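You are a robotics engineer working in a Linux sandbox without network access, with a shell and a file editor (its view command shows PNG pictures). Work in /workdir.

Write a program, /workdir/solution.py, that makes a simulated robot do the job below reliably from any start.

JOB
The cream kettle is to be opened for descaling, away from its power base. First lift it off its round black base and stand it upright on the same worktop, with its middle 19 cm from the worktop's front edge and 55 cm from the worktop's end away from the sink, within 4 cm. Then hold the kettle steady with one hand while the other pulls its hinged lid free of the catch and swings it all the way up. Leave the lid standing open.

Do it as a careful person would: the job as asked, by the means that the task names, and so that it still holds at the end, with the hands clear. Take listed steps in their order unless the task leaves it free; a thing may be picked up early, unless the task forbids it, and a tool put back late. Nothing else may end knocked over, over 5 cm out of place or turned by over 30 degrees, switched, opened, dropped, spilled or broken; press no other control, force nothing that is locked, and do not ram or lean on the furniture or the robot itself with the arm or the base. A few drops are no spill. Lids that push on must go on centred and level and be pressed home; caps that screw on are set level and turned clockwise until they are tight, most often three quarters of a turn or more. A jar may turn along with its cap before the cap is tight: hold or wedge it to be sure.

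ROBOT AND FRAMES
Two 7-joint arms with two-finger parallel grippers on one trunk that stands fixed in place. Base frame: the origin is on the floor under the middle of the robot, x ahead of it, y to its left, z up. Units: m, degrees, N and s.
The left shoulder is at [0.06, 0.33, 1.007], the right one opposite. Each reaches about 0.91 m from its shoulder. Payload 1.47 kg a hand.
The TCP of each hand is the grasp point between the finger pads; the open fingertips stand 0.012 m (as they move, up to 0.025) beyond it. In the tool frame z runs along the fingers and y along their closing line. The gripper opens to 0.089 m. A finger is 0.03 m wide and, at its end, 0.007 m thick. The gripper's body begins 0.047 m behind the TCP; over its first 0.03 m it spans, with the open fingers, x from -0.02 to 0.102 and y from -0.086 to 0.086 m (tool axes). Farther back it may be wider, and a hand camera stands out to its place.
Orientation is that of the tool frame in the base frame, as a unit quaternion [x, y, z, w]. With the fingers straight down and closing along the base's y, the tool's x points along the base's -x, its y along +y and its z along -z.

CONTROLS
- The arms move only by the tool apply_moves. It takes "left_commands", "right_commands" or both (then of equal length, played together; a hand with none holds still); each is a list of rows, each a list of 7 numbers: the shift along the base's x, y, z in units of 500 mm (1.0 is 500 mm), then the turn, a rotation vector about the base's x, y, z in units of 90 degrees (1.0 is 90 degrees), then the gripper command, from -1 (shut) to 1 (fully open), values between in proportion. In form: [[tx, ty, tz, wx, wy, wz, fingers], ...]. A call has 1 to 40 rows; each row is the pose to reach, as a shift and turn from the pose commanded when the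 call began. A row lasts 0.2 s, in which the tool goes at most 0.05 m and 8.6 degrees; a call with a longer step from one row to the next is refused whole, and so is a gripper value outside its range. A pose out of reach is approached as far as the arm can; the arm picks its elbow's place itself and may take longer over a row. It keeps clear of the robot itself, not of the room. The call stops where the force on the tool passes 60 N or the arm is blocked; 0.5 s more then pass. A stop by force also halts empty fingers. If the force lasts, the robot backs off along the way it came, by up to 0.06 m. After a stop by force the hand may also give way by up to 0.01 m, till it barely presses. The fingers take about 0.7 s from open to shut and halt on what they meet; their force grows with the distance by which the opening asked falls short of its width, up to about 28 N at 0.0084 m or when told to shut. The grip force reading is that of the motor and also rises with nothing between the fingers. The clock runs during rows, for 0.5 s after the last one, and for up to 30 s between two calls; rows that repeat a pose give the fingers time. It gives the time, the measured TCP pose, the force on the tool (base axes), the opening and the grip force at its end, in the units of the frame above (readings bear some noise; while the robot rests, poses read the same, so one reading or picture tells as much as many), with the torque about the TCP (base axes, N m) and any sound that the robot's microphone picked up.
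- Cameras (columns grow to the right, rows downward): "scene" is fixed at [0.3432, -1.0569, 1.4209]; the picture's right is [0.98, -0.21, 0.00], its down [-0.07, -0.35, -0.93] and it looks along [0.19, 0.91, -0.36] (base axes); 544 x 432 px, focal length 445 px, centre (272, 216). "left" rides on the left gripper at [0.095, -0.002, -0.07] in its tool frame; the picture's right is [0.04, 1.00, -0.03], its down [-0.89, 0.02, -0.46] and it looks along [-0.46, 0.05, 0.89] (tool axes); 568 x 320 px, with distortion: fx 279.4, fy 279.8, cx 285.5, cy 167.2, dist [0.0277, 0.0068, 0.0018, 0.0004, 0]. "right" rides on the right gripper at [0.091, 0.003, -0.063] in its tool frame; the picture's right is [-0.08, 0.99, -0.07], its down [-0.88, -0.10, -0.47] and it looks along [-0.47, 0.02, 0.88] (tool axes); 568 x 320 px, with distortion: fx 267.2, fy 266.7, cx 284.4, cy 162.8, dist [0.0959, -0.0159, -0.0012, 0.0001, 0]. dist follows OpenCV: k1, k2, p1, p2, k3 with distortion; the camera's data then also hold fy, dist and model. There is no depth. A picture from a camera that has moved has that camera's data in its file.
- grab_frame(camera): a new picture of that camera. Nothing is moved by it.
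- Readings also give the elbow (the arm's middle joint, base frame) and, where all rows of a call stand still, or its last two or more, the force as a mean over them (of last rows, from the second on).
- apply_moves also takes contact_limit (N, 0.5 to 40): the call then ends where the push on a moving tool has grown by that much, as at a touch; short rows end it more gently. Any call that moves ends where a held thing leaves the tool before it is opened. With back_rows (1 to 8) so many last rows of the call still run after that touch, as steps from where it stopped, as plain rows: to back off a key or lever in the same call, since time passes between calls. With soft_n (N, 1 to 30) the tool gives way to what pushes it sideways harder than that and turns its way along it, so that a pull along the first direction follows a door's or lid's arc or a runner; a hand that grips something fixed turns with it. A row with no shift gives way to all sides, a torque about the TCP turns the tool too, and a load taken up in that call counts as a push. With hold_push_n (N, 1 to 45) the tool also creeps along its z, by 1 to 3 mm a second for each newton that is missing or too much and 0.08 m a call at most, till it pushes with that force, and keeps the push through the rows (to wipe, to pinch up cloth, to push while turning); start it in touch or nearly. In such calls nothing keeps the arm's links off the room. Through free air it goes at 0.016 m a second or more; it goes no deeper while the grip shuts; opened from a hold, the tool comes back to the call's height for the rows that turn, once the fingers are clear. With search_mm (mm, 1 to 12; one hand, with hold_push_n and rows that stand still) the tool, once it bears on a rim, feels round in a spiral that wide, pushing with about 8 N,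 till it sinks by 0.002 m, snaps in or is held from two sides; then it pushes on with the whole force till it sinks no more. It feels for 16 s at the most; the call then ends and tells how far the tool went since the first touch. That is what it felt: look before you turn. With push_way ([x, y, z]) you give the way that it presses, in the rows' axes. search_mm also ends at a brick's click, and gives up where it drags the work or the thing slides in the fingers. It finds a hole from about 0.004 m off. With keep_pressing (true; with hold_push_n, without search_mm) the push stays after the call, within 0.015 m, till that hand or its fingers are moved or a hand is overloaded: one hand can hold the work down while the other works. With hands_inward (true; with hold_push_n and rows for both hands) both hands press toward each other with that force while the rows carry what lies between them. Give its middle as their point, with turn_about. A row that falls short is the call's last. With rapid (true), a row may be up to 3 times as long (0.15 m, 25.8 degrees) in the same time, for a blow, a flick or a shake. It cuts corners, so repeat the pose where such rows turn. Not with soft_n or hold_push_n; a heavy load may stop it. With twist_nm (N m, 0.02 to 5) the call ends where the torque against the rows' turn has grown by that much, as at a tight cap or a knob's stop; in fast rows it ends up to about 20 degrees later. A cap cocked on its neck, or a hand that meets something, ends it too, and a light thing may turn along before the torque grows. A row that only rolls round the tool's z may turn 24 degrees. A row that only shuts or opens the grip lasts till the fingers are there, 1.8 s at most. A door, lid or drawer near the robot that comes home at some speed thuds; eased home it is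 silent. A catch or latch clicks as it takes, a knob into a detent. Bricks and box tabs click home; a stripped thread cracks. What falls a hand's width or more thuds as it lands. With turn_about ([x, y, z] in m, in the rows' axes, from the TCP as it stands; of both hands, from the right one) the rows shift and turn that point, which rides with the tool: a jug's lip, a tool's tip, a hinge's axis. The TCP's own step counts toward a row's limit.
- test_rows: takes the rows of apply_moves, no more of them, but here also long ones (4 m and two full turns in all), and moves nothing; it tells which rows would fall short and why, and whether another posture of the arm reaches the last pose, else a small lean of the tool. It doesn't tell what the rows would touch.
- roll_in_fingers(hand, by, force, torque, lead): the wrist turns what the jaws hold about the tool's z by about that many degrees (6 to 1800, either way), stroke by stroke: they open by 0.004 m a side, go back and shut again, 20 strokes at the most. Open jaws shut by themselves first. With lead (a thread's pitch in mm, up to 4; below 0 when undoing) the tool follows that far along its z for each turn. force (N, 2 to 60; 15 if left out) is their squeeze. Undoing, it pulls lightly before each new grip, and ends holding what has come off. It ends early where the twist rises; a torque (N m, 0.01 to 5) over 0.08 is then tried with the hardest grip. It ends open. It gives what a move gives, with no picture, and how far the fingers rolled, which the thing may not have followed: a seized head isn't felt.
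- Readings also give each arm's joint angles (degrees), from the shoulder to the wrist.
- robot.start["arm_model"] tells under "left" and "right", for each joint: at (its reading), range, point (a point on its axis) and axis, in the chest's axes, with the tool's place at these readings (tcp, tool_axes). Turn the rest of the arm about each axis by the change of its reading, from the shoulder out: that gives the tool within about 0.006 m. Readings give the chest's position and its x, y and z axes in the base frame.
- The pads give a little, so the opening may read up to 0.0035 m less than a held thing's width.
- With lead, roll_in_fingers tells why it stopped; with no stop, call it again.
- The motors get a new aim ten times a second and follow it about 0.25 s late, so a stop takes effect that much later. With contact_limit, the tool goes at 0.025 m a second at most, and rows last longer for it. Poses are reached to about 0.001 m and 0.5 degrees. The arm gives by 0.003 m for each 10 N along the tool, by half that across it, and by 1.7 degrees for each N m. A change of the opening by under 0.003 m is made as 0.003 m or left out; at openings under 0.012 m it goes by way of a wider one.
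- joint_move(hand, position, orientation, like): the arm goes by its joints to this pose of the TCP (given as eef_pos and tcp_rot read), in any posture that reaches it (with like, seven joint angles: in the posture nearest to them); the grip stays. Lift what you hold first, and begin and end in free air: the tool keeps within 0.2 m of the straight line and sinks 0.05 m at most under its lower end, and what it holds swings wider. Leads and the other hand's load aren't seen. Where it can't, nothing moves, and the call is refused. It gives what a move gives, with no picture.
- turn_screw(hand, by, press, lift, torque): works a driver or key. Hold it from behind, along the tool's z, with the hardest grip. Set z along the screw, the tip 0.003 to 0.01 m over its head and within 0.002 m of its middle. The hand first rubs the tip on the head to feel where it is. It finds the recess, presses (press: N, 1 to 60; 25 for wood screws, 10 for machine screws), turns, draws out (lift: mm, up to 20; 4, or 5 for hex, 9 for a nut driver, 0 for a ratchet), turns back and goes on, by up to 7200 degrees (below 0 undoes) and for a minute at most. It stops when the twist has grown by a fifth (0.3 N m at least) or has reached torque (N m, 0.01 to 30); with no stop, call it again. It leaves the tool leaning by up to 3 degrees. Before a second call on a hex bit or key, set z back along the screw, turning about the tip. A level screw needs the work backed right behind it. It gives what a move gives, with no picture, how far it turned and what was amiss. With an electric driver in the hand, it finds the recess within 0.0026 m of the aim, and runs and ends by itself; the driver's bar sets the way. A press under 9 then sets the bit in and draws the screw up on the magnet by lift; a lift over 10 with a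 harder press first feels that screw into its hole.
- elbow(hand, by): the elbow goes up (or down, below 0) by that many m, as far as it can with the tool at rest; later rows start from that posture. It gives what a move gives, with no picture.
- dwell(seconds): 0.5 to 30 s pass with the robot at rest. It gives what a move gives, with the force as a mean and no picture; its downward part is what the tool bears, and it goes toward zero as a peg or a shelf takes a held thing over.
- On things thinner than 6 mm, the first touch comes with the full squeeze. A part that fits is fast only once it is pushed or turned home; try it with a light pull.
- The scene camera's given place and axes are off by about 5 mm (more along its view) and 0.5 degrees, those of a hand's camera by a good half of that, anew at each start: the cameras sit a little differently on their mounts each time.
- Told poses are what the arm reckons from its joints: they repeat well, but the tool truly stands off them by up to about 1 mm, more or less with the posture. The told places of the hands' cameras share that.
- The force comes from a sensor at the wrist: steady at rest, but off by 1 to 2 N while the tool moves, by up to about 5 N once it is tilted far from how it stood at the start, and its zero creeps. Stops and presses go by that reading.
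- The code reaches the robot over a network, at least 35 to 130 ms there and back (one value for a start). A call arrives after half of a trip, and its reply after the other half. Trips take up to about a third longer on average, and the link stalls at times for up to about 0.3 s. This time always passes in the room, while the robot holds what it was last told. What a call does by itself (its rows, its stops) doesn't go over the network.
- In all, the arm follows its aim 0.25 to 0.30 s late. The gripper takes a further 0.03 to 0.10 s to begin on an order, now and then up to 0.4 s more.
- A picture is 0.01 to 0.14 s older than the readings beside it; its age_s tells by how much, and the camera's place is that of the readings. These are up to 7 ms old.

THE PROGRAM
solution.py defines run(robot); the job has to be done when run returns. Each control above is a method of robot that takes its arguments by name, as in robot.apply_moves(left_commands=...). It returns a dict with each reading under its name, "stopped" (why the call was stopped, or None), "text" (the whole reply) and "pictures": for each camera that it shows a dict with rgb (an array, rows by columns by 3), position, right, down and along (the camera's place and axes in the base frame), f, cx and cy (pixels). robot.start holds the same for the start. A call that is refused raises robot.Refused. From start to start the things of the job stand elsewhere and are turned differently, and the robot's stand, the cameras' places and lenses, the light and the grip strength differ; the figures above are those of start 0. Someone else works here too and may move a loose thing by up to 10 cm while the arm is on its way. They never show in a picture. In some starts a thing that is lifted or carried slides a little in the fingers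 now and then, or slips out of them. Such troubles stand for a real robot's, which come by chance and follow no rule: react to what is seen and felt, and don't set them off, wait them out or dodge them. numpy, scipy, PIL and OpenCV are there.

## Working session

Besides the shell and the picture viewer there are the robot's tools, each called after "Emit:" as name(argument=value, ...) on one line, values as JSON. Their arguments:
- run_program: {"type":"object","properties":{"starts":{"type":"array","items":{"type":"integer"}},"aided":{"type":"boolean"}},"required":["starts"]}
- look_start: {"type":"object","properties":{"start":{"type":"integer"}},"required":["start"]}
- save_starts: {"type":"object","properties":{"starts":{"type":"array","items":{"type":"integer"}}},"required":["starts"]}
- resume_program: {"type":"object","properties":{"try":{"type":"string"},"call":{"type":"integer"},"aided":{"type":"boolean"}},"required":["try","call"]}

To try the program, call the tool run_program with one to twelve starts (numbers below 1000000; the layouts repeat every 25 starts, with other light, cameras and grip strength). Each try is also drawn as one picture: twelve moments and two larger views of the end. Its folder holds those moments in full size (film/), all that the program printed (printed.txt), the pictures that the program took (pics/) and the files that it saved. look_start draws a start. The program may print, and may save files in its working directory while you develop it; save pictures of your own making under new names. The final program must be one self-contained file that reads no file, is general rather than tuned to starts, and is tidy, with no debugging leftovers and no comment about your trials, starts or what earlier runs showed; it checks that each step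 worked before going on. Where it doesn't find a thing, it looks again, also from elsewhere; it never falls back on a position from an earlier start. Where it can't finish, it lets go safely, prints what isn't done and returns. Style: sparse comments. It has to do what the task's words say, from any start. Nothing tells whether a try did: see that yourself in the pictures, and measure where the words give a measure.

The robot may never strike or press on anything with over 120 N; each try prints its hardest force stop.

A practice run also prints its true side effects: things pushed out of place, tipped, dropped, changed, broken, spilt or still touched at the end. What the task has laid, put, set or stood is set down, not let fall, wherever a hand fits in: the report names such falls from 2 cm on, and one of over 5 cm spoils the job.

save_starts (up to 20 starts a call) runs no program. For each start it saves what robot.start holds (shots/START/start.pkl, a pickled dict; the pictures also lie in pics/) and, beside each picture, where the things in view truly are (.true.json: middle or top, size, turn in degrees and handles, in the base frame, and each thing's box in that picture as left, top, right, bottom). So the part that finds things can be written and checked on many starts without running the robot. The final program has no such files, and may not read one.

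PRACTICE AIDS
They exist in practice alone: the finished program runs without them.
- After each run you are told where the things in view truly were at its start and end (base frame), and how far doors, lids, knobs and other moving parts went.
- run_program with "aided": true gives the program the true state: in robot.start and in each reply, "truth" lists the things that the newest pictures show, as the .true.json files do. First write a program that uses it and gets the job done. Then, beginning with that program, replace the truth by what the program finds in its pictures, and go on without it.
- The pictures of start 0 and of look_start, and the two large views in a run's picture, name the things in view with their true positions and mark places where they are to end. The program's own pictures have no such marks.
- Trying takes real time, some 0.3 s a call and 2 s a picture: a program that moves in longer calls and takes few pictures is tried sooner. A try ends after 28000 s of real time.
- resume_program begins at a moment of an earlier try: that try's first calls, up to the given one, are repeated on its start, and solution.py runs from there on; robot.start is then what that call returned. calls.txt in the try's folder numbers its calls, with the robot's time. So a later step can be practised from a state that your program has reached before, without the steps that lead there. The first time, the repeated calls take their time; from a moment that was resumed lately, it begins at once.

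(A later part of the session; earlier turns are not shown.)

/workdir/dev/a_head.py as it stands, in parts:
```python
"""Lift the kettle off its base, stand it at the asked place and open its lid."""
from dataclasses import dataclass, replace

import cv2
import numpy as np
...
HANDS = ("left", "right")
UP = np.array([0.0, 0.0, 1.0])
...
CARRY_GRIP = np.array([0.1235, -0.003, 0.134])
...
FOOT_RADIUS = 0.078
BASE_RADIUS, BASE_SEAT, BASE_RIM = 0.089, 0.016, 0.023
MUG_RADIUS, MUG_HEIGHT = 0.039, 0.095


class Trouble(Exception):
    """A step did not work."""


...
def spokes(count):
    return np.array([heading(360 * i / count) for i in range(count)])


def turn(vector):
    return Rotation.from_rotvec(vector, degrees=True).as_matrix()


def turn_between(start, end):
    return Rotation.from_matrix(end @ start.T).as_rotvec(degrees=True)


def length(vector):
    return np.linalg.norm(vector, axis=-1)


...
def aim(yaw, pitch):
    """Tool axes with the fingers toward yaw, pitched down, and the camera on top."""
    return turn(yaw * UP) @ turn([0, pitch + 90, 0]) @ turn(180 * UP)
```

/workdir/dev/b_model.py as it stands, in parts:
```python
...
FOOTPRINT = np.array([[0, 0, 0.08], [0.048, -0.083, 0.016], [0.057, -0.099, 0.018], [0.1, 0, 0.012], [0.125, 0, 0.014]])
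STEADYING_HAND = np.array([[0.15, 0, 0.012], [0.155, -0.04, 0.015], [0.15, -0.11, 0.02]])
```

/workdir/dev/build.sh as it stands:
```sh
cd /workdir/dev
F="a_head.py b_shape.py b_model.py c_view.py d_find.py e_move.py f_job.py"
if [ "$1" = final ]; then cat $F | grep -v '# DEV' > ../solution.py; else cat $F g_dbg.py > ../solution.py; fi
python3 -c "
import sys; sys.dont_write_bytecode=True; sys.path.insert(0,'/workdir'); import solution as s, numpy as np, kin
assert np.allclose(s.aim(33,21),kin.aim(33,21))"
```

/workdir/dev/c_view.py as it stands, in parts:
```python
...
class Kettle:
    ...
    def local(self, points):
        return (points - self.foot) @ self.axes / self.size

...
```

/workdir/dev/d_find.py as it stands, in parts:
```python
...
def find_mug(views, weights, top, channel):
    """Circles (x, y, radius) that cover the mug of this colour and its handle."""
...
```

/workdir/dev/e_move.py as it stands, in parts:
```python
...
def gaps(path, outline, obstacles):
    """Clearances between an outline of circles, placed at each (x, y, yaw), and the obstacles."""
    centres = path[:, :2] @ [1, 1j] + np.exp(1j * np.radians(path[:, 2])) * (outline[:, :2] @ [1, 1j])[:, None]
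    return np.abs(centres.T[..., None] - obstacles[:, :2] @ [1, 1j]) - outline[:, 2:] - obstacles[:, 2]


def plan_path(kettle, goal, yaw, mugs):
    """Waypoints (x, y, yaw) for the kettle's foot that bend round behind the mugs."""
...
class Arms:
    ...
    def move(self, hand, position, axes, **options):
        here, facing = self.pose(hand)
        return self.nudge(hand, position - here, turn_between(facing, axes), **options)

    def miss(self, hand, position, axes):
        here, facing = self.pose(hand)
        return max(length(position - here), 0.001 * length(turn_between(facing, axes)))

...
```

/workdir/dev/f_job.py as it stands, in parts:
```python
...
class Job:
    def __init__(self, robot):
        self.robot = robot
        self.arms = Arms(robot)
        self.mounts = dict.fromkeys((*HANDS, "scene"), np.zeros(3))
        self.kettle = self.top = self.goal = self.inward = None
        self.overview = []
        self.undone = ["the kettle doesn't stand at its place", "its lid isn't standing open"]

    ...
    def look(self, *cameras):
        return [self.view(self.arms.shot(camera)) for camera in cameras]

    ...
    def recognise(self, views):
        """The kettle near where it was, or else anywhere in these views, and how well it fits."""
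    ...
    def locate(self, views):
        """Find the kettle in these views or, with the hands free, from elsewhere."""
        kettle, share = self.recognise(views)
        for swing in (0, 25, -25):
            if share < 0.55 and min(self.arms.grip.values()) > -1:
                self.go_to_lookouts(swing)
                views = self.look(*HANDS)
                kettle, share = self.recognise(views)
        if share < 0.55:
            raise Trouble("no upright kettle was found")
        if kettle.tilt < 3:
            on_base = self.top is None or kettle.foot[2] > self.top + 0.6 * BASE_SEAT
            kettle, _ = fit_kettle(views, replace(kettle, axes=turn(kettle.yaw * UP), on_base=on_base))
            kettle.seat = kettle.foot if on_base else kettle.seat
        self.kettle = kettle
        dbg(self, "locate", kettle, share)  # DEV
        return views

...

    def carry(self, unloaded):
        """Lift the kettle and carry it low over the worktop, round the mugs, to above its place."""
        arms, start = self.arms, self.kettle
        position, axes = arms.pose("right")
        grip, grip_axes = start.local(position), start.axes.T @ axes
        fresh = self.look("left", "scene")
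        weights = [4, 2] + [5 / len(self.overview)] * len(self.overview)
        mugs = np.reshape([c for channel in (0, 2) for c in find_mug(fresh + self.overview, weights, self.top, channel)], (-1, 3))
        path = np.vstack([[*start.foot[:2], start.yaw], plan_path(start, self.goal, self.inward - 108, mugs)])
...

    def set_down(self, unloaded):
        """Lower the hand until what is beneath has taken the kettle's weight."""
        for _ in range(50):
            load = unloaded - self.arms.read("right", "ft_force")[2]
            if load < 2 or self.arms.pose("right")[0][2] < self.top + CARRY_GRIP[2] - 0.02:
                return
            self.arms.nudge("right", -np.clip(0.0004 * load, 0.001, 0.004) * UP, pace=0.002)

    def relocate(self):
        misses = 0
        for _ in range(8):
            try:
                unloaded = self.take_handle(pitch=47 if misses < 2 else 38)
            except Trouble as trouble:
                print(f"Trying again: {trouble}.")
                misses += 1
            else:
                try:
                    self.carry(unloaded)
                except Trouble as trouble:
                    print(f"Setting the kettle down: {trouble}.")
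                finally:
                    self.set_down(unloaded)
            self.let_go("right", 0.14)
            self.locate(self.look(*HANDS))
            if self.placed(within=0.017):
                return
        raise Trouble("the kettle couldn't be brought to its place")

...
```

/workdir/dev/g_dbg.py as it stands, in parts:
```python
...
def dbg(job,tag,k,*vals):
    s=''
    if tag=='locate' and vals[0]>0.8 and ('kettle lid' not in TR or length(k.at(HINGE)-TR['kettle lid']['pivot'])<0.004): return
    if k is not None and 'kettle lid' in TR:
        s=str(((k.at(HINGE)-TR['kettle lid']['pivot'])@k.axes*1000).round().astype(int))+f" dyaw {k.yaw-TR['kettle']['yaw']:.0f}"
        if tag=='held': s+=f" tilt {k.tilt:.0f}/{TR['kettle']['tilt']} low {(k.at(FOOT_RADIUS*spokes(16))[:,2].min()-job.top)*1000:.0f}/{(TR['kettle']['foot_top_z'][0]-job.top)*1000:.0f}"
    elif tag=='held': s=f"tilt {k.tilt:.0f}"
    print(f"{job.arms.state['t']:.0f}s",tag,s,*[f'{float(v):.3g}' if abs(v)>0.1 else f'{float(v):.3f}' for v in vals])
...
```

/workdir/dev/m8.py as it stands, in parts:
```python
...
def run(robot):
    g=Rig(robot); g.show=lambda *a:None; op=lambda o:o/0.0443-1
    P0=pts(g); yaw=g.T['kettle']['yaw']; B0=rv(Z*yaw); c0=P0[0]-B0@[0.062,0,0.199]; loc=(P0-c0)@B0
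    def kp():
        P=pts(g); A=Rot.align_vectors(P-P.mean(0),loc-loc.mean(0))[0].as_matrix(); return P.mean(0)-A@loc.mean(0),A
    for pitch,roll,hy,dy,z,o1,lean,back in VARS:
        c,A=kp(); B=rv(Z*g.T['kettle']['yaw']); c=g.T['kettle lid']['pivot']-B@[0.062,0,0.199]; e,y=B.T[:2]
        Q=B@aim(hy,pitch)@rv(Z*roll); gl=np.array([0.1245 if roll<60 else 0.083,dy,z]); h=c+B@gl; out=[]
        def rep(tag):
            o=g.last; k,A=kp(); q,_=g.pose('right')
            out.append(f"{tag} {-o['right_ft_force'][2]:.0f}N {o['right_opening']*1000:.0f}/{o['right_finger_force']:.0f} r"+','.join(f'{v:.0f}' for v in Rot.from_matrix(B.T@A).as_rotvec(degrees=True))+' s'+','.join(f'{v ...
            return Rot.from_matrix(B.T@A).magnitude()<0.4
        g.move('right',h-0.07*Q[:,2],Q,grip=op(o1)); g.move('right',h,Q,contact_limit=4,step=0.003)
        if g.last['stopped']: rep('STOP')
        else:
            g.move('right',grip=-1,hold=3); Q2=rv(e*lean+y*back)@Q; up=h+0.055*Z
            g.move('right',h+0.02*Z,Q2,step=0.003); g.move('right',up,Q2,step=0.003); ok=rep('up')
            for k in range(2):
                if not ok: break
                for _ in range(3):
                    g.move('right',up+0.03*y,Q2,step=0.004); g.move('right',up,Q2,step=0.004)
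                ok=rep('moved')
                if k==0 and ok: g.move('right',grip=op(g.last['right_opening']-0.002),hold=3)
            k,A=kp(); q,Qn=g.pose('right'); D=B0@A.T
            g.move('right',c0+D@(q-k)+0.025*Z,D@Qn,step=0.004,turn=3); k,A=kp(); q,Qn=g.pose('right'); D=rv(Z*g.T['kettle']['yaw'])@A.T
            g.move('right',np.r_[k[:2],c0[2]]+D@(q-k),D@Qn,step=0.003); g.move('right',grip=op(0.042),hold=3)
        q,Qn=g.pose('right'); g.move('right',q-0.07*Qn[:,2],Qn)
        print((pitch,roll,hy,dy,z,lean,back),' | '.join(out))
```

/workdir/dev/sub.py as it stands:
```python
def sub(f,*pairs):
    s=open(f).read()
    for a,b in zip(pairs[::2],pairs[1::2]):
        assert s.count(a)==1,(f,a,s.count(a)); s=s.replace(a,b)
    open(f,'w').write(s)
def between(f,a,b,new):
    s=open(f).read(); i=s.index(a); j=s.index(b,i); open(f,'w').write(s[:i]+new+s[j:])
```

```bash
cd /workdir && cat dev/b_model.py dev/c_view.py dev/d_find.py dev/g_dbg.py
```

```text
HANDLE_PATH = [(0.062, 0.177), *bend((0.074, 0.179), (0.1235, 0.1875), (0.1226, 0.146)), (0.125, 0.1),
               *bend((0.1257, 0.07), (0.1215, 0.0495), (0.103, 0.0435)), (0.077, 0.036)]
SWITCH = np.vstack([box((0.078, 0.098), (-0.005, 0.005), (0.02, 0.024)),
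                    box((0.098, 0.1255), (-0.012, 0.012), (0.019, 0.025))]) @ turn(-60 * UP).T
BODY = [
    (lathe([(0.075, 0.013), (0.0788, 0.021), (0.071, 0.1), (0.056, 0.196)]), LIGHT),
    (lathe([(0.0775, 0.0), (0.0775, 0.013)]), DARK),
    (lathe([(0.052, 0.194), (0.0, 0.185)]), UNSURE),
    (lathe([(0.02, 0.175), (0.033, 0.196), (0.0, 0.196)], 12) + [-0.047, 0, 0], UNSURE),
    (box((0.057, 0.064), (-0.0145, 0.0145), (0.196, 0.202)), DARK),
    (tube(HANDLE_PATH, 0.0115), DARK),
    (SWITCH, DARK),
]
LID = [
    lathe([(0.0594, 0.1966), (0.0574, 0.2016), (0.04, 0.206), (0.0, 0.208)]).clip([-0.042, -1, -1]),
    lathe([(0.006, -0.013), (0.006, -0.005), (0.012, -0.002), (0.012, 0.002), (0.008, 0.005), (0, 0.006)], 16) + KNOB,
]
BASE = lathe([(BASE_RADIUS, -BASE_SEAT), (BASE_RADIUS, 0.01), (0.079, 0.01), (0.07, -0.002), (0.0, -0.002)])
OPEN_FINGERS = [(box((-0.0147, 0.0147), (0.0446, outer), span) * [1, side, 1], tone) for side in (-1, 1)
                for outer, span, tone in ((0.0523, (-0.006, 0.0104), DARK), (0.056, (-0.04, -0.006), UNSURE))]

# Circles (x, y, radius) in the kettle frame that have to stay clear of the mugs.
FOOTPRINT = np.array([[0, 0, 0.08], [0.048, -0.083, 0.016], [0.057, -0.099, 0.018], [0.1, 0, 0.012], [0.125, 0, 0.014]])
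STEADYING_HAND = np.array([[0.15, 0, 0.012], [0.155, -0.04, 0.015], [0.15, -0.11, 0.02]])


@dataclass
class Kettle:
    foot: np.ndarray
    axes: np.ndarray
    size: float = 1.0
    lid: float = 0.0
    on_base: bool = True
    seat: np.ndarray = None  # where the foot stood when it was last on the base

    @property
    def yaw(self):
        return np.degrees(np.arctan2(self.axes[1, 0], self.axes[0, 0]))

    @property
    def tilt(self):
        return np.degrees(np.arccos(min(self.axes[2, 2], 1.0)))

    def at(self, points):
        return self.foot + self.size * np.asarray(points) @ self.axes.T

    def local(self, points):
        return (points - self.foot) @ self.axes / self.size

    def on_lid(self, points):
        return self.at((points - HINGE) @ turn([0, self.lid, 0]).T + HINGE)

    def parts(self):
        parts = [(self.at(faces), tone) for faces, tone in BODY] + [(self.on_lid(faces), DARK) for faces in LID]
        return parts + [(self.at(BASE), DARK) if self.on_base else (self.seat + self.size * BASE, UNSURE)]


# ---------------------------------------------------------------- seeing

class View:
    """One picture, its camera, and the parts of it that the robot's hands hide."""

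    def __init__(self, camera, picture, hands, mount_error):
        self.camera = camera
        self.axes = np.column_stack([picture[k] for k in ("right", "down", "along")])
        self.position = picture["position"] + self.axes @ mount_error
        self.focal = np.array([picture["f"], picture.get("fy", picture["f"])], float)
        self.centre = np.array([picture["cx"], picture["cy"]], float)
        self.dist = np.array(picture.get("dist", np.zeros(5)), float)
        rgb = cv2.GaussianBlur(np.asarray(picture["rgb"], np.float32), None, 0.7)
        self.rgb = rgb / np.percentile(rgb, 75, axis=(0, 1)).astype(np.float32).clip(1)
        self.value = self.rgb.max(2)
        self.darkness = np.clip((0.55 - self.value) / 0.25, 0, 1)
        self.hidden = np.zeros(self.value.shape, np.uint8)
        for hand, (position, axes, opening) in hands.items():
            tip = 0.014 + 0.014 * np.sqrt(max(0.0, 1 - opening / 0.088))
            blocks = [grid((-0.016, 0.016), side * (opening / 2 + np.array([-0.001, thick])), (-0.05, end))
                      for side in (-1, 1) for thick, end in ((0.012, tip), (0.03, tip - 0.033))]
            if hand != camera:
                blocks += [grid((-0.04, 0.04), (-0.06, 0.06), (-0.25, -0.035)),
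                           grid((0.03, 0.115), (-0.02, 0.02), (-0.11, -0.05))]
            for block in blocks:
                corners = position + block @ axes.T
                if self.depth(corners).min() > 0.01:
                    hull = cv2.convexHull(self.project(corners).astype(np.int32))
                    cv2.fillConvexPoly(self.hidden, hull, 1)
        self.hidden = cv2.dilate(self.hidden, np.ones((7, 7), np.uint8))

    def depth(self, points):
        return (points - self.position) @ self.axes[:, 2]

    def project(self, points):
        local = (points - self.position) @ self.axes
        x, y = (local[..., i] / np.maximum(local[..., 2], 0.005) for i in (0, 1))
        k1, k2, p1, p2, k3 = self.dist
        r = np.minimum(x * x + y * y, 2.0)
        gain = 1 + r * (k1 + r * (k2 + r * k3))
        bent = [x * gain + 2 * p1 * x * y + p2 * (r + 2 * x * x), y * gain + 2 * p2 * x * y + p1 * (r + 2 * y * y)]
        return np.clip(self.centre + self.focal * np.stack(bent, -1), -4000, 4000)

    def unproject(self, pixels, depth):
        flat = cv2.undistortPoints(((pixels - self.centre) / self.focal)[:, None], np.eye(3), self.dist)
        return self.position + np.insert(flat[:, 0], 2, 1.0, axis=1) * depth[:, None] @ self.axes.T

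    def sample(self, image, points):
        """The image at these points of the room; nan where they can't be seen."""
        padded = np.pad(np.where(self.hidden, np.nan, image), 1, constant_values=np.nan)
        pixels = np.clip(self.project(points) + 1.5, 0, np.array(padded.shape[::-1]) - 1).astype(int)
        return padded[pixels[..., 1], pixels[..., 0]]

    def outline(self, parts, masked=True):
        """Points on the visible edges of the dark parts, with their outward normals in the picture."""
        faces = np.vstack([f for f, _ in parts])
        tones = np.concatenate([np.full(len(f), tone) for f, tone in parts] + [[LIGHT]])
        depths = np.append(self.depth(faces.mean(1)), np.inf)
        corners = np.round(32 * self.project(faces)).astype(np.int32)
        index = np.full(2 * np.array(self.value.shape), -1, np.int32)
        for i in np.argsort(-length(faces.mean(1) - self.position)):
            if depths[i] > 0.03:
                cv2.fillConvexPoly(index, corners[i], int(i), shift=4)
        tone = tones[index]
        skip = cv2.dilate((tone == UNSURE).astype(np.uint8), np.ones((5, 5), np.uint8))
        skip = np.pad(skip[8:-8, 8:-8], 8, constant_values=1)
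        found = [np.zeros((0, 4))]
        for contour in cv2.findContours((tone == DARK).astype(np.uint8), cv2.RETR_LIST, cv2.CHAIN_APPROX_NONE)[0]:
            contour = contour[:, 0]
            if len(contour) > 30:
                along = unit(np.roll(contour, -5, 0) - np.roll(contour, 5, 0))
                found.append(np.c_[contour, -along[:, 1], along[:, 0]][::5])
        found = np.vstack(found)
        col, row = found[:, :2].T.astype(int)
        found = found[(skip[row, col] == 0) & (self.hidden[row // 2, col // 2] * masked == 0)]
        col, row = np.round(found[:, :2] - 7 * found[:, 2:]).astype(int).T
        found = found[tone[row, col] == DARK]  # thinner slivers blur away
        if not len(found):
            return np.zeros((0, 3)), np.zeros((0, 2))
        pixels, normals = found[:, :2], found[:, 2:]
        col, row = np.round([pixels, pixels + 2 * normals]).astype(int).T
        self.face = index[row, col][np.arange(len(col)), depths[index[row, col]].argmin(1)]  # DEV
        return self.unproject(pixels / 2, depths[index[row, col]].min(1)), normals

    def edges(self, points, normals, reach):
        """The nearest strong step from dark to light along each normal, and whether there is one."""
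        if not len(points):
            return np.zeros((0, 2)), np.zeros(0, bool)
        pixels = self.project(points)
        span = max(3.0, reach * self.focal[0] / np.median(self.depth(points)))
        steps = np.arange(-span - 2, span + 2.1, 0.5)
        line = (pixels[:, None] + steps[:, None] * normals[:, None]).astype(np.float32)
        profile = cv2.remap(self.value, line, None, cv2.INTER_LINEAR, borderMode=cv2.BORDER_REPLICATE)
        rise = profile[:, 6:-2] - profile[:, 2:-6]
        peak = (rise >= np.roll(rise, 1, 1)) & (rise >= np.roll(rise, -1, 1))
        peak[:, [0, -1]] = False
        peak &= (rise > 0.06) & (profile[:, :-8] < np.minimum(0.55, 0.7 * profile[:, 8:]))
        merit = peak * np.sqrt(rise.clip(0)) * np.exp(-(steps[4:-4] / span) ** 2)
        best = merit.argmax(1)
        return pixels + steps[4:-4][best, None] * normals, merit.max(1) > 0


def fit_mount(views, hand_poses):
    """How far a hand camera sits from its told place, judged by its open fingertips."""
    error = np.zeros(3)
    for reach in (0.008, 0.005, 0.002, 0.0015):
        matches = []
        for view, (position, axes) in zip(views, hand_poses):
            origin = position - view.axes @ error
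            points, normals = view.outline([(origin + f @ axes.T, t) for f, t in OPEN_FINGERS], masked=False)
            pixels, good = view.edges(points, normals, reach)
            matches.append((view, points[good] + view.axes @ error, normals[good], pixels[good]))

        def misfit(e):
            gaps = [((v.project(p - v.axes @ e) - px) * n).sum(1) for v, p, n, px in matches]
            return np.concatenate(gaps + [e / 0.003])

        error = least_squares(misfit, error, loss="cauchy", f_scale=500 * reach, x_scale=0.001).x
    return error


def fit_kettle(views, kettle, free_size=False, free_tilt=False):
    """Pull the kettle's outline onto the pictures; gives the kettle and the share of it that fits."""
    free = np.array([True, True, True, free_tilt, free_tilt, True, free_size])

    def moved(x):
        step = np.zeros(7)
        step[free] = x
        return replace(kettle, foot=kettle.foot + step[:3], axes=turn(400 * step[3:6]) @ kettle.axes,
                              size=kettle.size + 5 * step[6])

    def misfit(x):
        at = moved(x).at
        return np.concatenate([((v.project(at(p)) - px) * n).sum(1) for v, p, n, px in matches] + [x / 2])

    for reach in (0.025, 0.02, 0.012, 0.008, 0.004, 0.004):
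        matches, total = [], 0
        for view in views:
            points, normals = view.outline(kettle.parts())
            pixels, good = view.edges(points, normals, reach)
            metres_per_pixel = np.minimum(view.depth(points), 0.25)[:, None] / view.focal[0]
            matches.append((view, kettle.local(points[good]), (metres_per_pixel * normals)[good], pixels[good]))
            total += len(points)
        if total < 60:
            return kettle, 0.0
        fit = least_squares(misfit, np.zeros(free.sum()), loss="cauchy", f_scale=reach / 5, max_nfev=15)
        kettle = moved(fit.x)
    return kettle, (np.abs(fit.fun[:-free.sum()]) < 0.0025).sum() / total


def seen_mean(values, unseen=0.0):
    return np.nan_to_num(values, nan=unseen).mean(-1)


def darkness(views, points):
    return sum(seen_mean(view.sample(view.darkness, points), 0.3) for view in views)


def search_kettle(views, like, top):
    """Search the space before the robot for a black lid and handle on a light body."""
    heights = np.arange(0.85, 1.0, 0.012) if top is None else top + np.array([0.0, BASE_SEAT])
    feet = grid(np.arange(0.3, 1.0, 0.012), np.arange(-0.6, 0.4, 0.012), heights)
    lid = 0.045 * spokes(8) + 0.2 * UP
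    light = np.vstack([0.08 * spokes(8) + 0.2 * UP, grid([0], [0], [0.0, 0.03, 0.06, 0.09])])
    score = darkness(views, feet[:, None] + lid) - darkness(views, feet[:, None] + light)
    outriggers = np.vstack([np.insert(HANDLE_PATH[2::2], 1, 0.0, axis=1), SWITCH.mean((0, 1))])
    turns = np.array([turn(a * UP) for a in range(0, 360, 4)])
    near_views = [view for view in views if view.camera in HANDS]
    best, best_share = None, 0.0
    for _ in range(5):
        foot = feet[score.argmax()]
        score[length(feet - foot) < 0.03] = -np.inf
        axes = turns[darkness(views, foot + outriggers @ turns.transpose(0, 2, 1)).argmax()]
        guess = replace(like, foot=foot, axes=axes) if like else Kettle(foot, axes)
        kettle, share = fit_kettle(near_views, guess, free_tilt=top is not None)
        if share > best_share:
            best, best_share = kettle, share
        if share > 0.75:
            break
    return best, best_share


def lid_angle(views, kettle):
    def score(angle):
        inside, outside = (replace(kettle, lid=angle).on_lid((radius * spokes(24)).clip([cut, -1, -1]) + 0.2 * UP)
                           for radius, cut in ((0.055, -0.037), (0.065, -0.048)))
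        return darkness(views, inside) - darkness(views, outside)

    return max(range(0, 91), key=score)


def find_goal(views, near, top):
    """The asked place and the way into the worktop, from its front edge and its end."""
    origin = np.append(near[:2], top)
    yaws, distances = np.arange(-20, 20.1, 0.5), np.arange(0.1, 0.6, 0.003)
    inward = np.array([heading(a) for a in yaws])[:, None, None]
    sinkward = np.cross(UP, inward)

    def support(normal, along, spots):
        points = origin - distances[:, None, None] * normal + spots[:, None] * along
        total, weights = 0.0, 0.5
        for view in views:
            shade = np.log(view.rgb.mean(2) + 0.05)
            inner, outer = (view.sample(shade, points + side * 0.006 * normal) for side in (1, -1))
            step = np.tanh(np.abs(inner - outer) / 0.12) * (inner > np.log(0.6))
            # A camera over the worktop sees the edge against the room, not against the cabinet.
            weight = np.where(((view.position - points[:, :, :1]) * normal).sum(-1)[..., 0] > 0, 1.0, 0.4)
            total = total + weight * seen_mean(step)
            weights = weights + weight * np.isfinite(step).mean(-1)
        return cv2.GaussianBlur(total / weights, None, 1.0)

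    front = support(inward, sinkward, np.linspace(-0.15, 0.4, 36))
    end = support(sinkward, inward, np.linspace(-0.3, 0.15, 30))
    i = (front.max(1) + end.max(1)).argmax()
    goal = (origin + (FROM_FRONT - distances[front[i].argmax()]) * inward[i, 0, 0]
            + (FROM_END - distances[end[i].argmax()]) * sinkward[i, 0, 0])
    global DBG; DBG = [(a[i].max(), a[:, abs(distances - distances[a[i].argmax()]) > 0.025].max()) for a in (front, end)]  # DEV
    return goal, yaws[i], min(front[i].max(), end[i].max())


def colour_mask(view, channel):
    """Where the picture is clearly red (channel 0) or blue (2); nan where it is the other."""
    def strong(c):
        return (view.rgb[..., c] > 1.2 * view.rgb[..., 2 - c] + 0.06) & (view.rgb[..., c] > (1.35 - c / 7) * view.rgb[..., 1])

    return np.where(strong(2 - channel), np.nan, strong(channel))


def find_mug(views, weights, top, channel):
    """Circles (x, y, radius) that cover the mug of this colour and its handle."""
    masks = [colour_mask(view, channel) for view in views]
    spots = grid(np.arange(0.25, 0.9, 0.004), np.arange(-0.55, 0.35, 0.004), [top])
    wall = np.array([MUG_RADIUS * heading(a) + z * UP for a in (-70, -35, 0, 35, 70) for z in (0.012, 0.05, 0.09)])
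    beside = np.array([r * heading(a) + z * UP for r, z, angles in (
        (0.043, 0.05, (-90, 90)), (0.04, 0.0, (-50, 0, 50)), (0.024, MUG_HEIGHT, (-50, 0, 50))) for a in angles])
    score = 0.0
    for view, weight, mask in zip(views, weights, masks):
        toward = unit((view.position - spots) * [1, 1, 0])
        frames = np.stack([toward, np.cross(UP, toward), np.broadcast_to(UP, toward.shape)], 1)
        inside, outside = (seen_mean(view.sample(mask, spots[:, None] + p @ frames), 0.3) for p in (wall, beside))
        score = score + weight * (inside - outside) / sum(weights)
    DBG2.append(score.max())  # DEV
    if score.max() < 0.2:
        return []
    middle = spots[score.argmax()]
    body = middle + np.vstack([(MUG_RADIUS + 0.004) * spokes(24) + z * UP for z in (0, MUG_HEIGHT)])
    loops = middle + np.stack([r * spokes(36) + z * UP for r, z in ((0.058, 0.08), (0.071, 0.056), (0.058, 0.032))], 1)
    votes = 0.0
    for view, weight, mask in zip(views, weights, masks):
        cv2.fillConvexPoly(mask, cv2.convexHull(view.project(body).astype(np.int32)), np.nan)
        votes = votes + weight * seen_mean(view.sample(mask, loops), 0.3)
    ways = spokes(36)[votes >= 0.95 * votes.max()]
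    return [[*middle[:2], MUG_RADIUS]] + [[*(middle + 0.066 * way)[:2], 0.011] for way in ways]




DBG2=[]; DBG3=[]; TR={}; LOG=[]
import pickle
np.set_printoptions(precision=1,suppress=True,linewidth=200)
def dbg(job,tag,k,*vals):
    s=''
    if tag=='locate' and vals[0]>0.8 and ('kettle lid' not in TR or length(k.at(HINGE)-TR['kettle lid']['pivot'])<0.004): return
    if k is not None and 'kettle lid' in TR:
        s=str(((k.at(HINGE)-TR['kettle lid']['pivot'])@k.axes*1000).round().astype(int))+f" dyaw {k.yaw-TR['kettle']['yaw']:.0f}"
        if tag=='held': s+=f" tilt {k.tilt:.0f}/{TR['kettle']['tilt']} low {(k.at(FOOT_RADIUS*spokes(16))[:,2].min()-job.top)*1000:.0f}/{(TR['kettle']['foot_top_z'][0]-job.top)*1000:.0f}"
    elif tag=='held': s=f"tilt {k.tilt:.0f}"
    print(f"{job.arms.state['t']:.0f}s",tag,s,*[f'{float(v):.3g}' if abs(v)>0.1 else f'{float(v):.3f}' for v in vals])
def _shot(self,camera):
    o=self.robot.grab_frame(camera=camera)
    for t in o.get('truth',[]): TR[t['name']]=t
    r=camera,o['pictures'][camera],self.hands(); LOG.append((r,dict(TR),self.state['t'])); return r
Arms.shot=_shot
_play=Arms.play; MOVES=[]
def _p(self,hand,steps,**kw):
    ok=_play(self,hand,steps,**kw); o=self.state
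    MOVES.append(' '.join(str(x) for x in (o['t'],hand,*[o[hand+'_'+k] for k in('eef_pos','ft_force','moment','opening','finger_force','joint angles')],(o['stopped'] or '')[:70])))
    if not ok: print(o['t'],'STOP',o[hand+'_ft_force'],o['stopped'][11:70])
    return ok
Arms.play=_p
_run=run
def run(robot):
    try: _run(robot)
    finally: pickle.dump((robot.start,LOG),open('log.pkl','wb')); open('moves.txt','w').write('\n'.join(MOVES))
def dbg3(job,a,tq,s):
    DBG3.append((round(a),round(tq*100),round(s)))
    if 'truth' in job.robot.start:
        T={t['name']:t for t in job.robot.grab_frame(camera='scene')['truth']}; A=job.arms; B=job.kettle.axes; p,R=A.pose('left'); K=T['kettle']
        print(*DBG3[-1],'R',(A.read('right','ft_force')@B).round().astype(int),f"{A.read('right','moment')@B[:,1]:.1f} {A.read('right','opening')*1000:.0f} lid",T['kettle lid']['now'],K['tilt'],round((K['foot_top_z'][0]-job.top)*1000),((T['kettle lid']['handles'][0]-p)@R*1000).round().astype(int))
```

```bash
cd /workdir && grep -h held runs/022_start*/printed.txt | awk '{print $5}' | sort -n | tr '\n' ' '; echo; cat dev/mv.py; grep held runs/022_start85/printed.txt; grep held runs/022_start54/printed.txt; cat dev/sub.py
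```

```text
0.167 0.304 0.358 0.875 0.923 0.924 0.942 0.943 0.943 0.946 0.946 0.955 0.958 0.963 0.971 0.972 0.975 0.978 0.979 0.994 1 1 
import sys,re,numpy as np
r,t0,t1=sys.argv[1],float(sys.argv[2]),float(sys.argv[3])
for l in open(f'/workdir/runs/{r}/moves.txt').read().split('\n'):
    w=l.split()
    if t0<=float(w[0])<=t1:
        g=[np.array(eval(x)) for x in re.findall(r'\[[^\]]*\]',l)]; op,ff=l.split('] ')[3].split()[:2]
        print(w[0],w[1][0],*(g[0]*1000).round().astype(int),'F',*g[1].round().astype(int),'M',*g[2].round(1),round(float(op)*1000,1),round(float(ff)),'S' if 'stopped' in l else '')
33s held tilt 3 0.946 13.3 0.026 0.002 -0.000 0.006
102s held tilt 1 0.924 13.6 0.025 -0.000 -0.000 0.002
32s held tilt 0 0.979 12.3 0.025 -0.000 -0.001 -0.002
45s held tilt 13 0.994 4.3 0.036 -0.000 0.001 -0.004
48s held tilt 7 1 12.5 0.032 -0.001 0.001 -0.004
def sub(f,*pairs):
    s=open(f).read()
    for a,b in zip(pairs[::2],pairs[1::2]):
        assert s.count(a)==1,(f,a,s.count(a)); s=s.replace(a,b)
    open(f,'w').write(s)
def between(f,a,b,new):
    s=open(f).read(); i=s.index(a); j=s.index(b,i); open(f,'w').write(s[:i]+new+s[j:])
```

```bash
cd /workdir && cat > dev/v.py <<'E'
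VARS=[(47,0,90,-0.003,0.134,0.032,6,6),(47,0,90,0.0,0.128,0.032,6,6),(47,0,90,0.0,0.128,0.032,9,6),(47,0,86,0.0,0.128,0.032,6,6),(47,0,90,0.0,0.128,0.032,4,3),(47,0,92,0.004,0.126,0.032,7,6),(46,8,94,0.002,0.124,0.034,6,3)]
E
cat dev/kin.py dev/lib0.py dev/m8.py dev/v.py > solution.py; sed -i "s/g.last\['right_opening'\]-0.002/g.last['right_opening']+0.001/" solution.py; grep -n "right_opening'\]+" solution.py | head
```

```text
94:                if k==0 and ok: g.move('right',grip=op(g.last['right_opening']+0.001),hold=3)
```

Emit:
resume_program(try="022_start57", call=86, aided=true)

```text
start 57: the program ran to its end; ended at 320 s after 106 calls; force stops 0; side effects: mug blue was pushed out of place; kettle base was pushed out of place; the hand isn't clear of kettle; picture: runs/027_start57/film.png
truly, at the start (base frame, m): kettle middle [0.726, -0.163, 1.019], turned -85.0 degrees; right worktop top [0.657, -0.031, 0.905], turned -83.0 degrees; kettle lid middle [0.724, -0.135, 1.119], turned to -0.0 degrees (shut 0.0, open 82.0); mug middle [0.444, -0.185, 0.952], turned 135.0 degrees; mug middle [0.435, -0.33, 0.952], turned 91.0 degrees
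truly, at the end (base frame, m): kettle middle [0.646, -0.032, 1.003], turned -119.0 degrees; kettle lid middle [0.66, -0.008, 1.103], turned to -0.0 degrees (shut 0.0, open 82.0); kettle switch middle [0.55, -0.006, 0.927], turned to 0.0 degrees (shut 0.0, open 14.0); mug middle [0.395, -0.198, 0.952], turned 123.0 degrees; top drawer middle [0.6, -0.094, 0.782], slid to 0.0 (shut 0.0, open 0.475); mug middle [0.435, -0.33, 0.952], turned 91.0 degrees; kettle base middle [0.82, -0.187, 0.916], turned -103.0 degrees; tap spout middle [0.742, 0.655, 1.177], turned to 0.0 degrees (shut 0.0, open 60.0); second drawer middle [0.6, -0.094, 0.636], slid to 0.0 (shut 0.0, open 0.475)
truly, parts that move: kettle lid turns from 0 (shut) to 82 (open) degrees: -0 at the start, -0 to -0 on the way, -0 at the end; kettle switch turns from 0 (shut) to 14 (open) degrees: 0 at the start, 0 to 0 on the way, 0 at the end; tap spout turns from 0 (shut) to 60 (open) degrees: 0 at the start, 0 to 0 on the way, 0 at the end; top drawer slides from 0 (shut) to 475 (open) mm: 0 at the start, 0 to 0 on the way, 0 at the end; second drawer slides from 0 (shut) to 475 (open) mm: 0 at the start, 0 to 0 on the way, 0 at the end
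(47, 0, 90, -0.003, 0.134, 6, 6) up 14N 27/28 r2,4,7 s1,1 | moved 14N 27/28 r2,4,8 s0,1 | moved -0N 28/0 r0,-0,-34 s-65,55
(47, 0, 90, 0.0, 0.128, 6, 6) up 14N 31/27 r3,1,8 s-0,2 | moved 14N 30/27 r2,0,8 s3,6 | moved 14N 36/17 r-5,-10,-6 s8,5
(47, 0, 90, 0.0, 0.128, 9, 6) STOP -0N 34/0 r0,-0,-69 s-2,62
(47, 0, 86, 0.0, 0.128, 6, 6) STOP -0N 32/0 r0,-0,-0 s-3,1
(47, 0, 90, 0.0, 0.128, 4, 3) up 14N 31/27 r1,-3,6 s1,2 | moved 14N 29/27 r-2,-2,3 s6,6 | moved 7N 29/0 r-9,-13,-58 s10,16
(47, 0, 92, 0.004, 0.126, 7, 6) STOP -0N 32/0 r0,0,1 s-5,2
(46, 8, 94, 0.002, 0.124, 6, 3) STOP -0N 35/0 r0,-0,0 s-4,1
```

```bash
cd /workdir && ls runs | tail -3 && python3 dev/mv.py 022_start57 28 40; echo; python3 dev/mv.py 022_start54 29 50
```

```text
025_start57
026_start57
027_start57
28.7 r 729 -255 1054 F 0 -1 0 M -1.0 -0.2 -0.0 23.8 27 
31.8 r 729 -254 1072 F 2 2 -15 M -1.4 -0.0 0.0 26.1 28 
34.4 r 729 -255 1097 F -1 1 -10 M -0.8 0.1 0.1 26.1 27 
35.9 r 729 -254 1085 F -1 0 -8 M -0.5 -0.0 0.1 23.8 27 
37.0 r 729 -255 1084 F -1 1 -7 M -0.4 -0.1 0.2 23.8 28 
38.8 r 712 -237 1083 F 0 -1 -8 M -0.7 0.1 -0.1 23.8 28 

31.8 r 710 -256 1075 F 0 1 -12 M -1.4 -0.1 -0.1 25.2 28 
33.8 r 711 -252 1081 F 0 1 -12 M -1.4 -0.1 -0.1 24.8 27 
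35.6 r 700 -230 1078 F 0 1 -12 M -1.4 -0.1 -0.1 25.2 28 
37.5 r 688 -204 1077 F 0 1 -12 M -1.4 0.0 -0.1 25.2 27 
39.5 r 677 -180 1078 F 0 1 -12 M -1.5 -0.0 -0.2 25.2 28 
41.3 r 665 -156 1077 F 0 1 -12 M -1.4 -0.0 -0.1 25.2 28 
43.4 r 654 -131 1078 F 0 1 -12 M -1.4 0.0 -0.2 25.2 28 
45.0 r 645 -116 1080 F -1 0 -4 M -0.6 -0.1 -0.0 36.0 6 S
48.3 r 644 -117 1099 F 0 1 -12 M -1.3 0.0 -0.1 31.6 27 
49.9 r 637 -109 1098 F 0 1 -12 M -1.3 0.0 -0.2 31.6 26 
```

```bash
cd /workdir && python3 dev/mv.py 022_start85 29 68
```

```text
29.3 r 726 -327 1060 F 0 -2 0 M -1.1 -0.1 -0.0 23.6 28 
32.6 r 726 -327 1076 F 0 0 -14 M -1.4 -0.4 -0.0 26.5 27 
35.5 r 726 -328 1098 F 0 0 -14 M -1.4 -0.4 -0.0 26.5 27 
36.3 r 726 -327 1094 F 0 0 -13 M -1.4 -0.3 -0.0 26.5 28 
38.1 r 711 -306 1093 F 0 0 -14 M -1.4 -0.3 0.0 26.5 27 
40.7 r 697 -285 1093 F 0 0 -13 M -1.4 -0.2 -0.0 26.5 28 
42.6 r 682 -262 1093 F 0 0 -13 M -1.4 -0.2 -0.0 26.5 27 
44.2 r 668 -243 1094 F 0 0 -13 M -1.4 -0.1 -0.0 26.5 27 
46.0 r 653 -220 1092 F 0 0 -13 M -1.4 -0.1 0.0 26.5 27 
47.8 r 639 -199 1094 F 0 0 -14 M -1.5 -0.0 -0.0 26.5 27 
50.4 r 623 -177 1092 F 0 0 -13 M -1.4 -0.0 0.0 26.5 27 
52.1 r 610 -155 1094 F 0 0 -13 M -1.4 0.1 0.0 25.6 28 
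54.5 r 594 -133 1069 F 0 1 -12 M -1.2 0.3 -0.1 26.5 28 
56.3 r 581 -111 1070 F 0 0 -12 M -1.1 0.4 0.0 25.9 28 
58.3 r 565 -90 1071 F 0 0 -12 M -1.2 0.4 -0.0 25.9 28 
60.3 r 551 -67 1070 F 0 0 -12 M -1.1 0.5 -0.0 25.9 28 
62.1 r 537 -44 1070 F 0 0 -12 M -1.0 0.5 -0.0 25.6 27 
63.9 r 522 -22 1070 F 0 0 -12 M -1.0 0.6 -0.0 25.6 28 
65.1 r 522 -22 1067 F 0 0 -11 M -0.9 0.5 0.0 24.8 28 
66.1 r 522 -22 1065 F -1 0 -10 M -0.9 0.4 0.0 24.5 29 
67.1 r 522 -21 1061 F 0 0 -10 M -0.8 0.4 0.0 23.9 28 
68.0 r 523 -21 1058 F -1 0 -8 M -0.8 0.2 0.1 23.2 28 
```

```bash
cd /workdir/dev && cp f_job.py f_job_v22.py && python3 - <<'E'
from sub import *
between('f_job.py','    def carry(self, unloaded):','    def set_down(self, unloaded):','''    def route(self):
        """Waypoints round the mugs to the kettle's place, and the height of what lies beneath each."""
        start = self.kettle
        views = self.look("left", "scene") + self.overview
        weights = [4, 2] + [5 / len(self.overview)] * len(self.overview)
        mugs = np.reshape([c for channel in (0, 2) for c in find_mug(views, weights, self.top, channel)], (-1, 3))
        path = np.vstack([[*start.foot[:2], start.yaw], plan_path(start, self.goal, self.inward - 108, mugs)])
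        beneath = BASE_RIM * (gaps(path, FOOTPRINT[:1], np.array([[*start.seat[:2], BASE_RADIUS]])).ravel() < 0.035)
        blocked = gaps(path, FOOTPRINT, mugs).min((1, 2), initial=1.0) < -0.015
        dbg(self, "path", None, gaps(path, FOOTPRINT, mugs).min(initial=1.0), gaps(path[-1:], STEADYING_HAND, mugs).min(initial=1.0), len(mugs))  # DEV
        if blocked[-1]:
            raise Trouble("a mug stands where the kettle is to go")
        beneath[np.convolve(blocked, np.ones(3), "same") > 0] = MUG_HEIGHT
        return path, beneath

    def note_hold(self):
        position, axes = self.arms.pose("right")
        self.hold = self.kettle.local(position), self.kettle.axes.T @ axes

    def bring(self, x, y, yaw, height, lean=CARRY_LEAN, **options):
        """Move the held kettle's foot to this height over the worktop; tells whether it got there."""
        grip, grip_axes = self.hold
        target = replace(self.kettle, foot=np.array([x, y, self.top + height]), axes=turn(yaw * UP) @ turn(lean))
        pose = target.at(grip), target.axes @ grip_axes
        self.arms.move("right", *pose, **options)
        position, axes = self.arms.pose("right")
        held = replace(target, axes=axes @ grip_axes.T, on_base=False)
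        self.kettle = replace(held, foot=held.foot + position - held.at(grip))
        return self.arms.miss("right", *pose) < 0.008

    def hang_free(self, beneath):
        """Right the kettle where it is until it is seen to hang clear of what lies beneath."""
        for _ in range(5):
            seen, share = self.recognise(self.look(*HANDS))
            if share < 0.55:
                raise Trouble("the kettle isn't seen in the hand")
            self.kettle = seen
            self.note_hold()
            grip, grip_axes = self.hold
            dbg(self, "held", seen, share, -self.arms.read("right", "ft_force")[2], self.arms.read("right", "opening"), seen.lowest - self.top - beneath, *turn_between(grip_axes, aim(90, CARRY_PITCH)).round())  # DEV
            if self.arms.read("right", "opening") < 0.015 or length(grip - CARRY_GRIP) > 0.025:
                raise Trouble("the kettle slipped out of the fingers")
            if length(turn_between(grip_axes, aim(85, CARRY_PITCH))) > 22:
                raise Trouble("the kettle swung round in the fingers")
            if seen.lowest > self.top + beneath + 0.006 and length(seen.lean - CARRY_LEAN) < 2.5:
                return
            self.bring(*seen.foot[:2], seen.yaw, beneath + CARRY_HEIGHT, pace=0.003)
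        raise Trouble("the kettle sags in the fingers")

    def carry(self):
        """Lift the kettle and carry it low over the worktop to just above its place."""
        def feel():
            read = partial(self.arms.read, "right")
            return np.r_[read("opening") / 0.0015, read("ft_force")[2] / 3, read("moment") @ self.kettle.axes / 0.16]

        path, heights = self.route()
        self.note_hold()
        self.bring(*path[0], heights[0] + CARRY_HEIGHT + 0.006, CARRY_LEAN + GRIP_GIVE, pace=0.003)
        self.hang_free(heights[0])
        felt = feel()
        for waypoint, before, beneath in zip(path[1:], heights, heights[1:]):
            if beneath > before:
                self.hang_free(beneath)
            for _ in range(4):
                arrived = self.bring(*waypoint, beneath + CARRY_HEIGHT, pace=0.005, contact_limit=6)
                if not arrived or beneath < before or np.abs(feel() - felt).max() > 1:
                    self.hang_free(beneath)
                    felt = feel()
                if length(self.kettle.foot[:2] - waypoint[:2]) < 0.008:
                    break
            else:
                raise Trouble("the kettle can't be carried on")
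        self.bring(*path[-1], heights[-1] + 0.005, (0, 0, 0), pace=0.002)

''')
sub('f_job.py','self.carry(unloaded)','self.carry()',
'self.kettle = self.top = self.goal = self.inward = None','self.kettle = self.hold = self.top = self.goal = self.inward = None',
'pitch=47 if misses < 2 else 38','pitch=CARRY_PITCH - 8 * (misses > 1)',
'''            on_base = self.top is None or kettle.foot[2] > self.top + 0.6 * BASE_SEAT
''','''            raised = self.top is None or kettle.foot[2] > self.top + 0.6 * BASE_SEAT
            on_base = raised and (kettle.on_base or length(kettle.foot - kettle.seat) < 0.008)
''')
sub('a_head.py','from dataclasses import dataclass, replace\n','from dataclasses import dataclass, replace\nfrom functools import partial\n',
'''MUG_RADIUS, MUG_HEIGHT = 0.039, 0.095
''','''MUG_RADIUS, MUG_HEIGHT = 0.039, 0.095

CARRY_PITCH, CARRY_HEIGHT = 47.0, 0.016
CARRY_LEAN = np.array([3.0, 1.0, 0.0])  # toward the hand, so that the body can't swing away round the handle
GRIP_GIVE = np.array([3.0, 2.0, 0.0])
''')
sub('b_model.py','''    def at(self, points):''','''    @property
    def lean(self):
        return turn_between(np.eye(3), turn(-self.yaw * UP) @ self.axes)

    @property
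    def lowest(self):
        return self.at(FOOT_RADIUS * spokes(16))[:, 2].min()

    def at(self, points):''')
sub('g_dbg.py','''s=f"tilt {k.tilt:.0f}"''','''s=f"lean {k.lean[0]:.0f},{k.lean[1]:.0f}"''',"if abs(v)>0.1 else","if abs(v)>0.1 or v==0 else")
E
bash build.sh
```

```text
Traceback (most recent call last):
  File "<stdin>", line 92, in <module>
  File "/workdir/dev/sub.py", line 4, in sub
    assert s.count(a)==1,(f,a,s.count(a)); s=s.replace(a,b)
           ^^^^^^^^^^^^^
AssertionError: ('b_model.py', '    def at(self, points):', 0)
```

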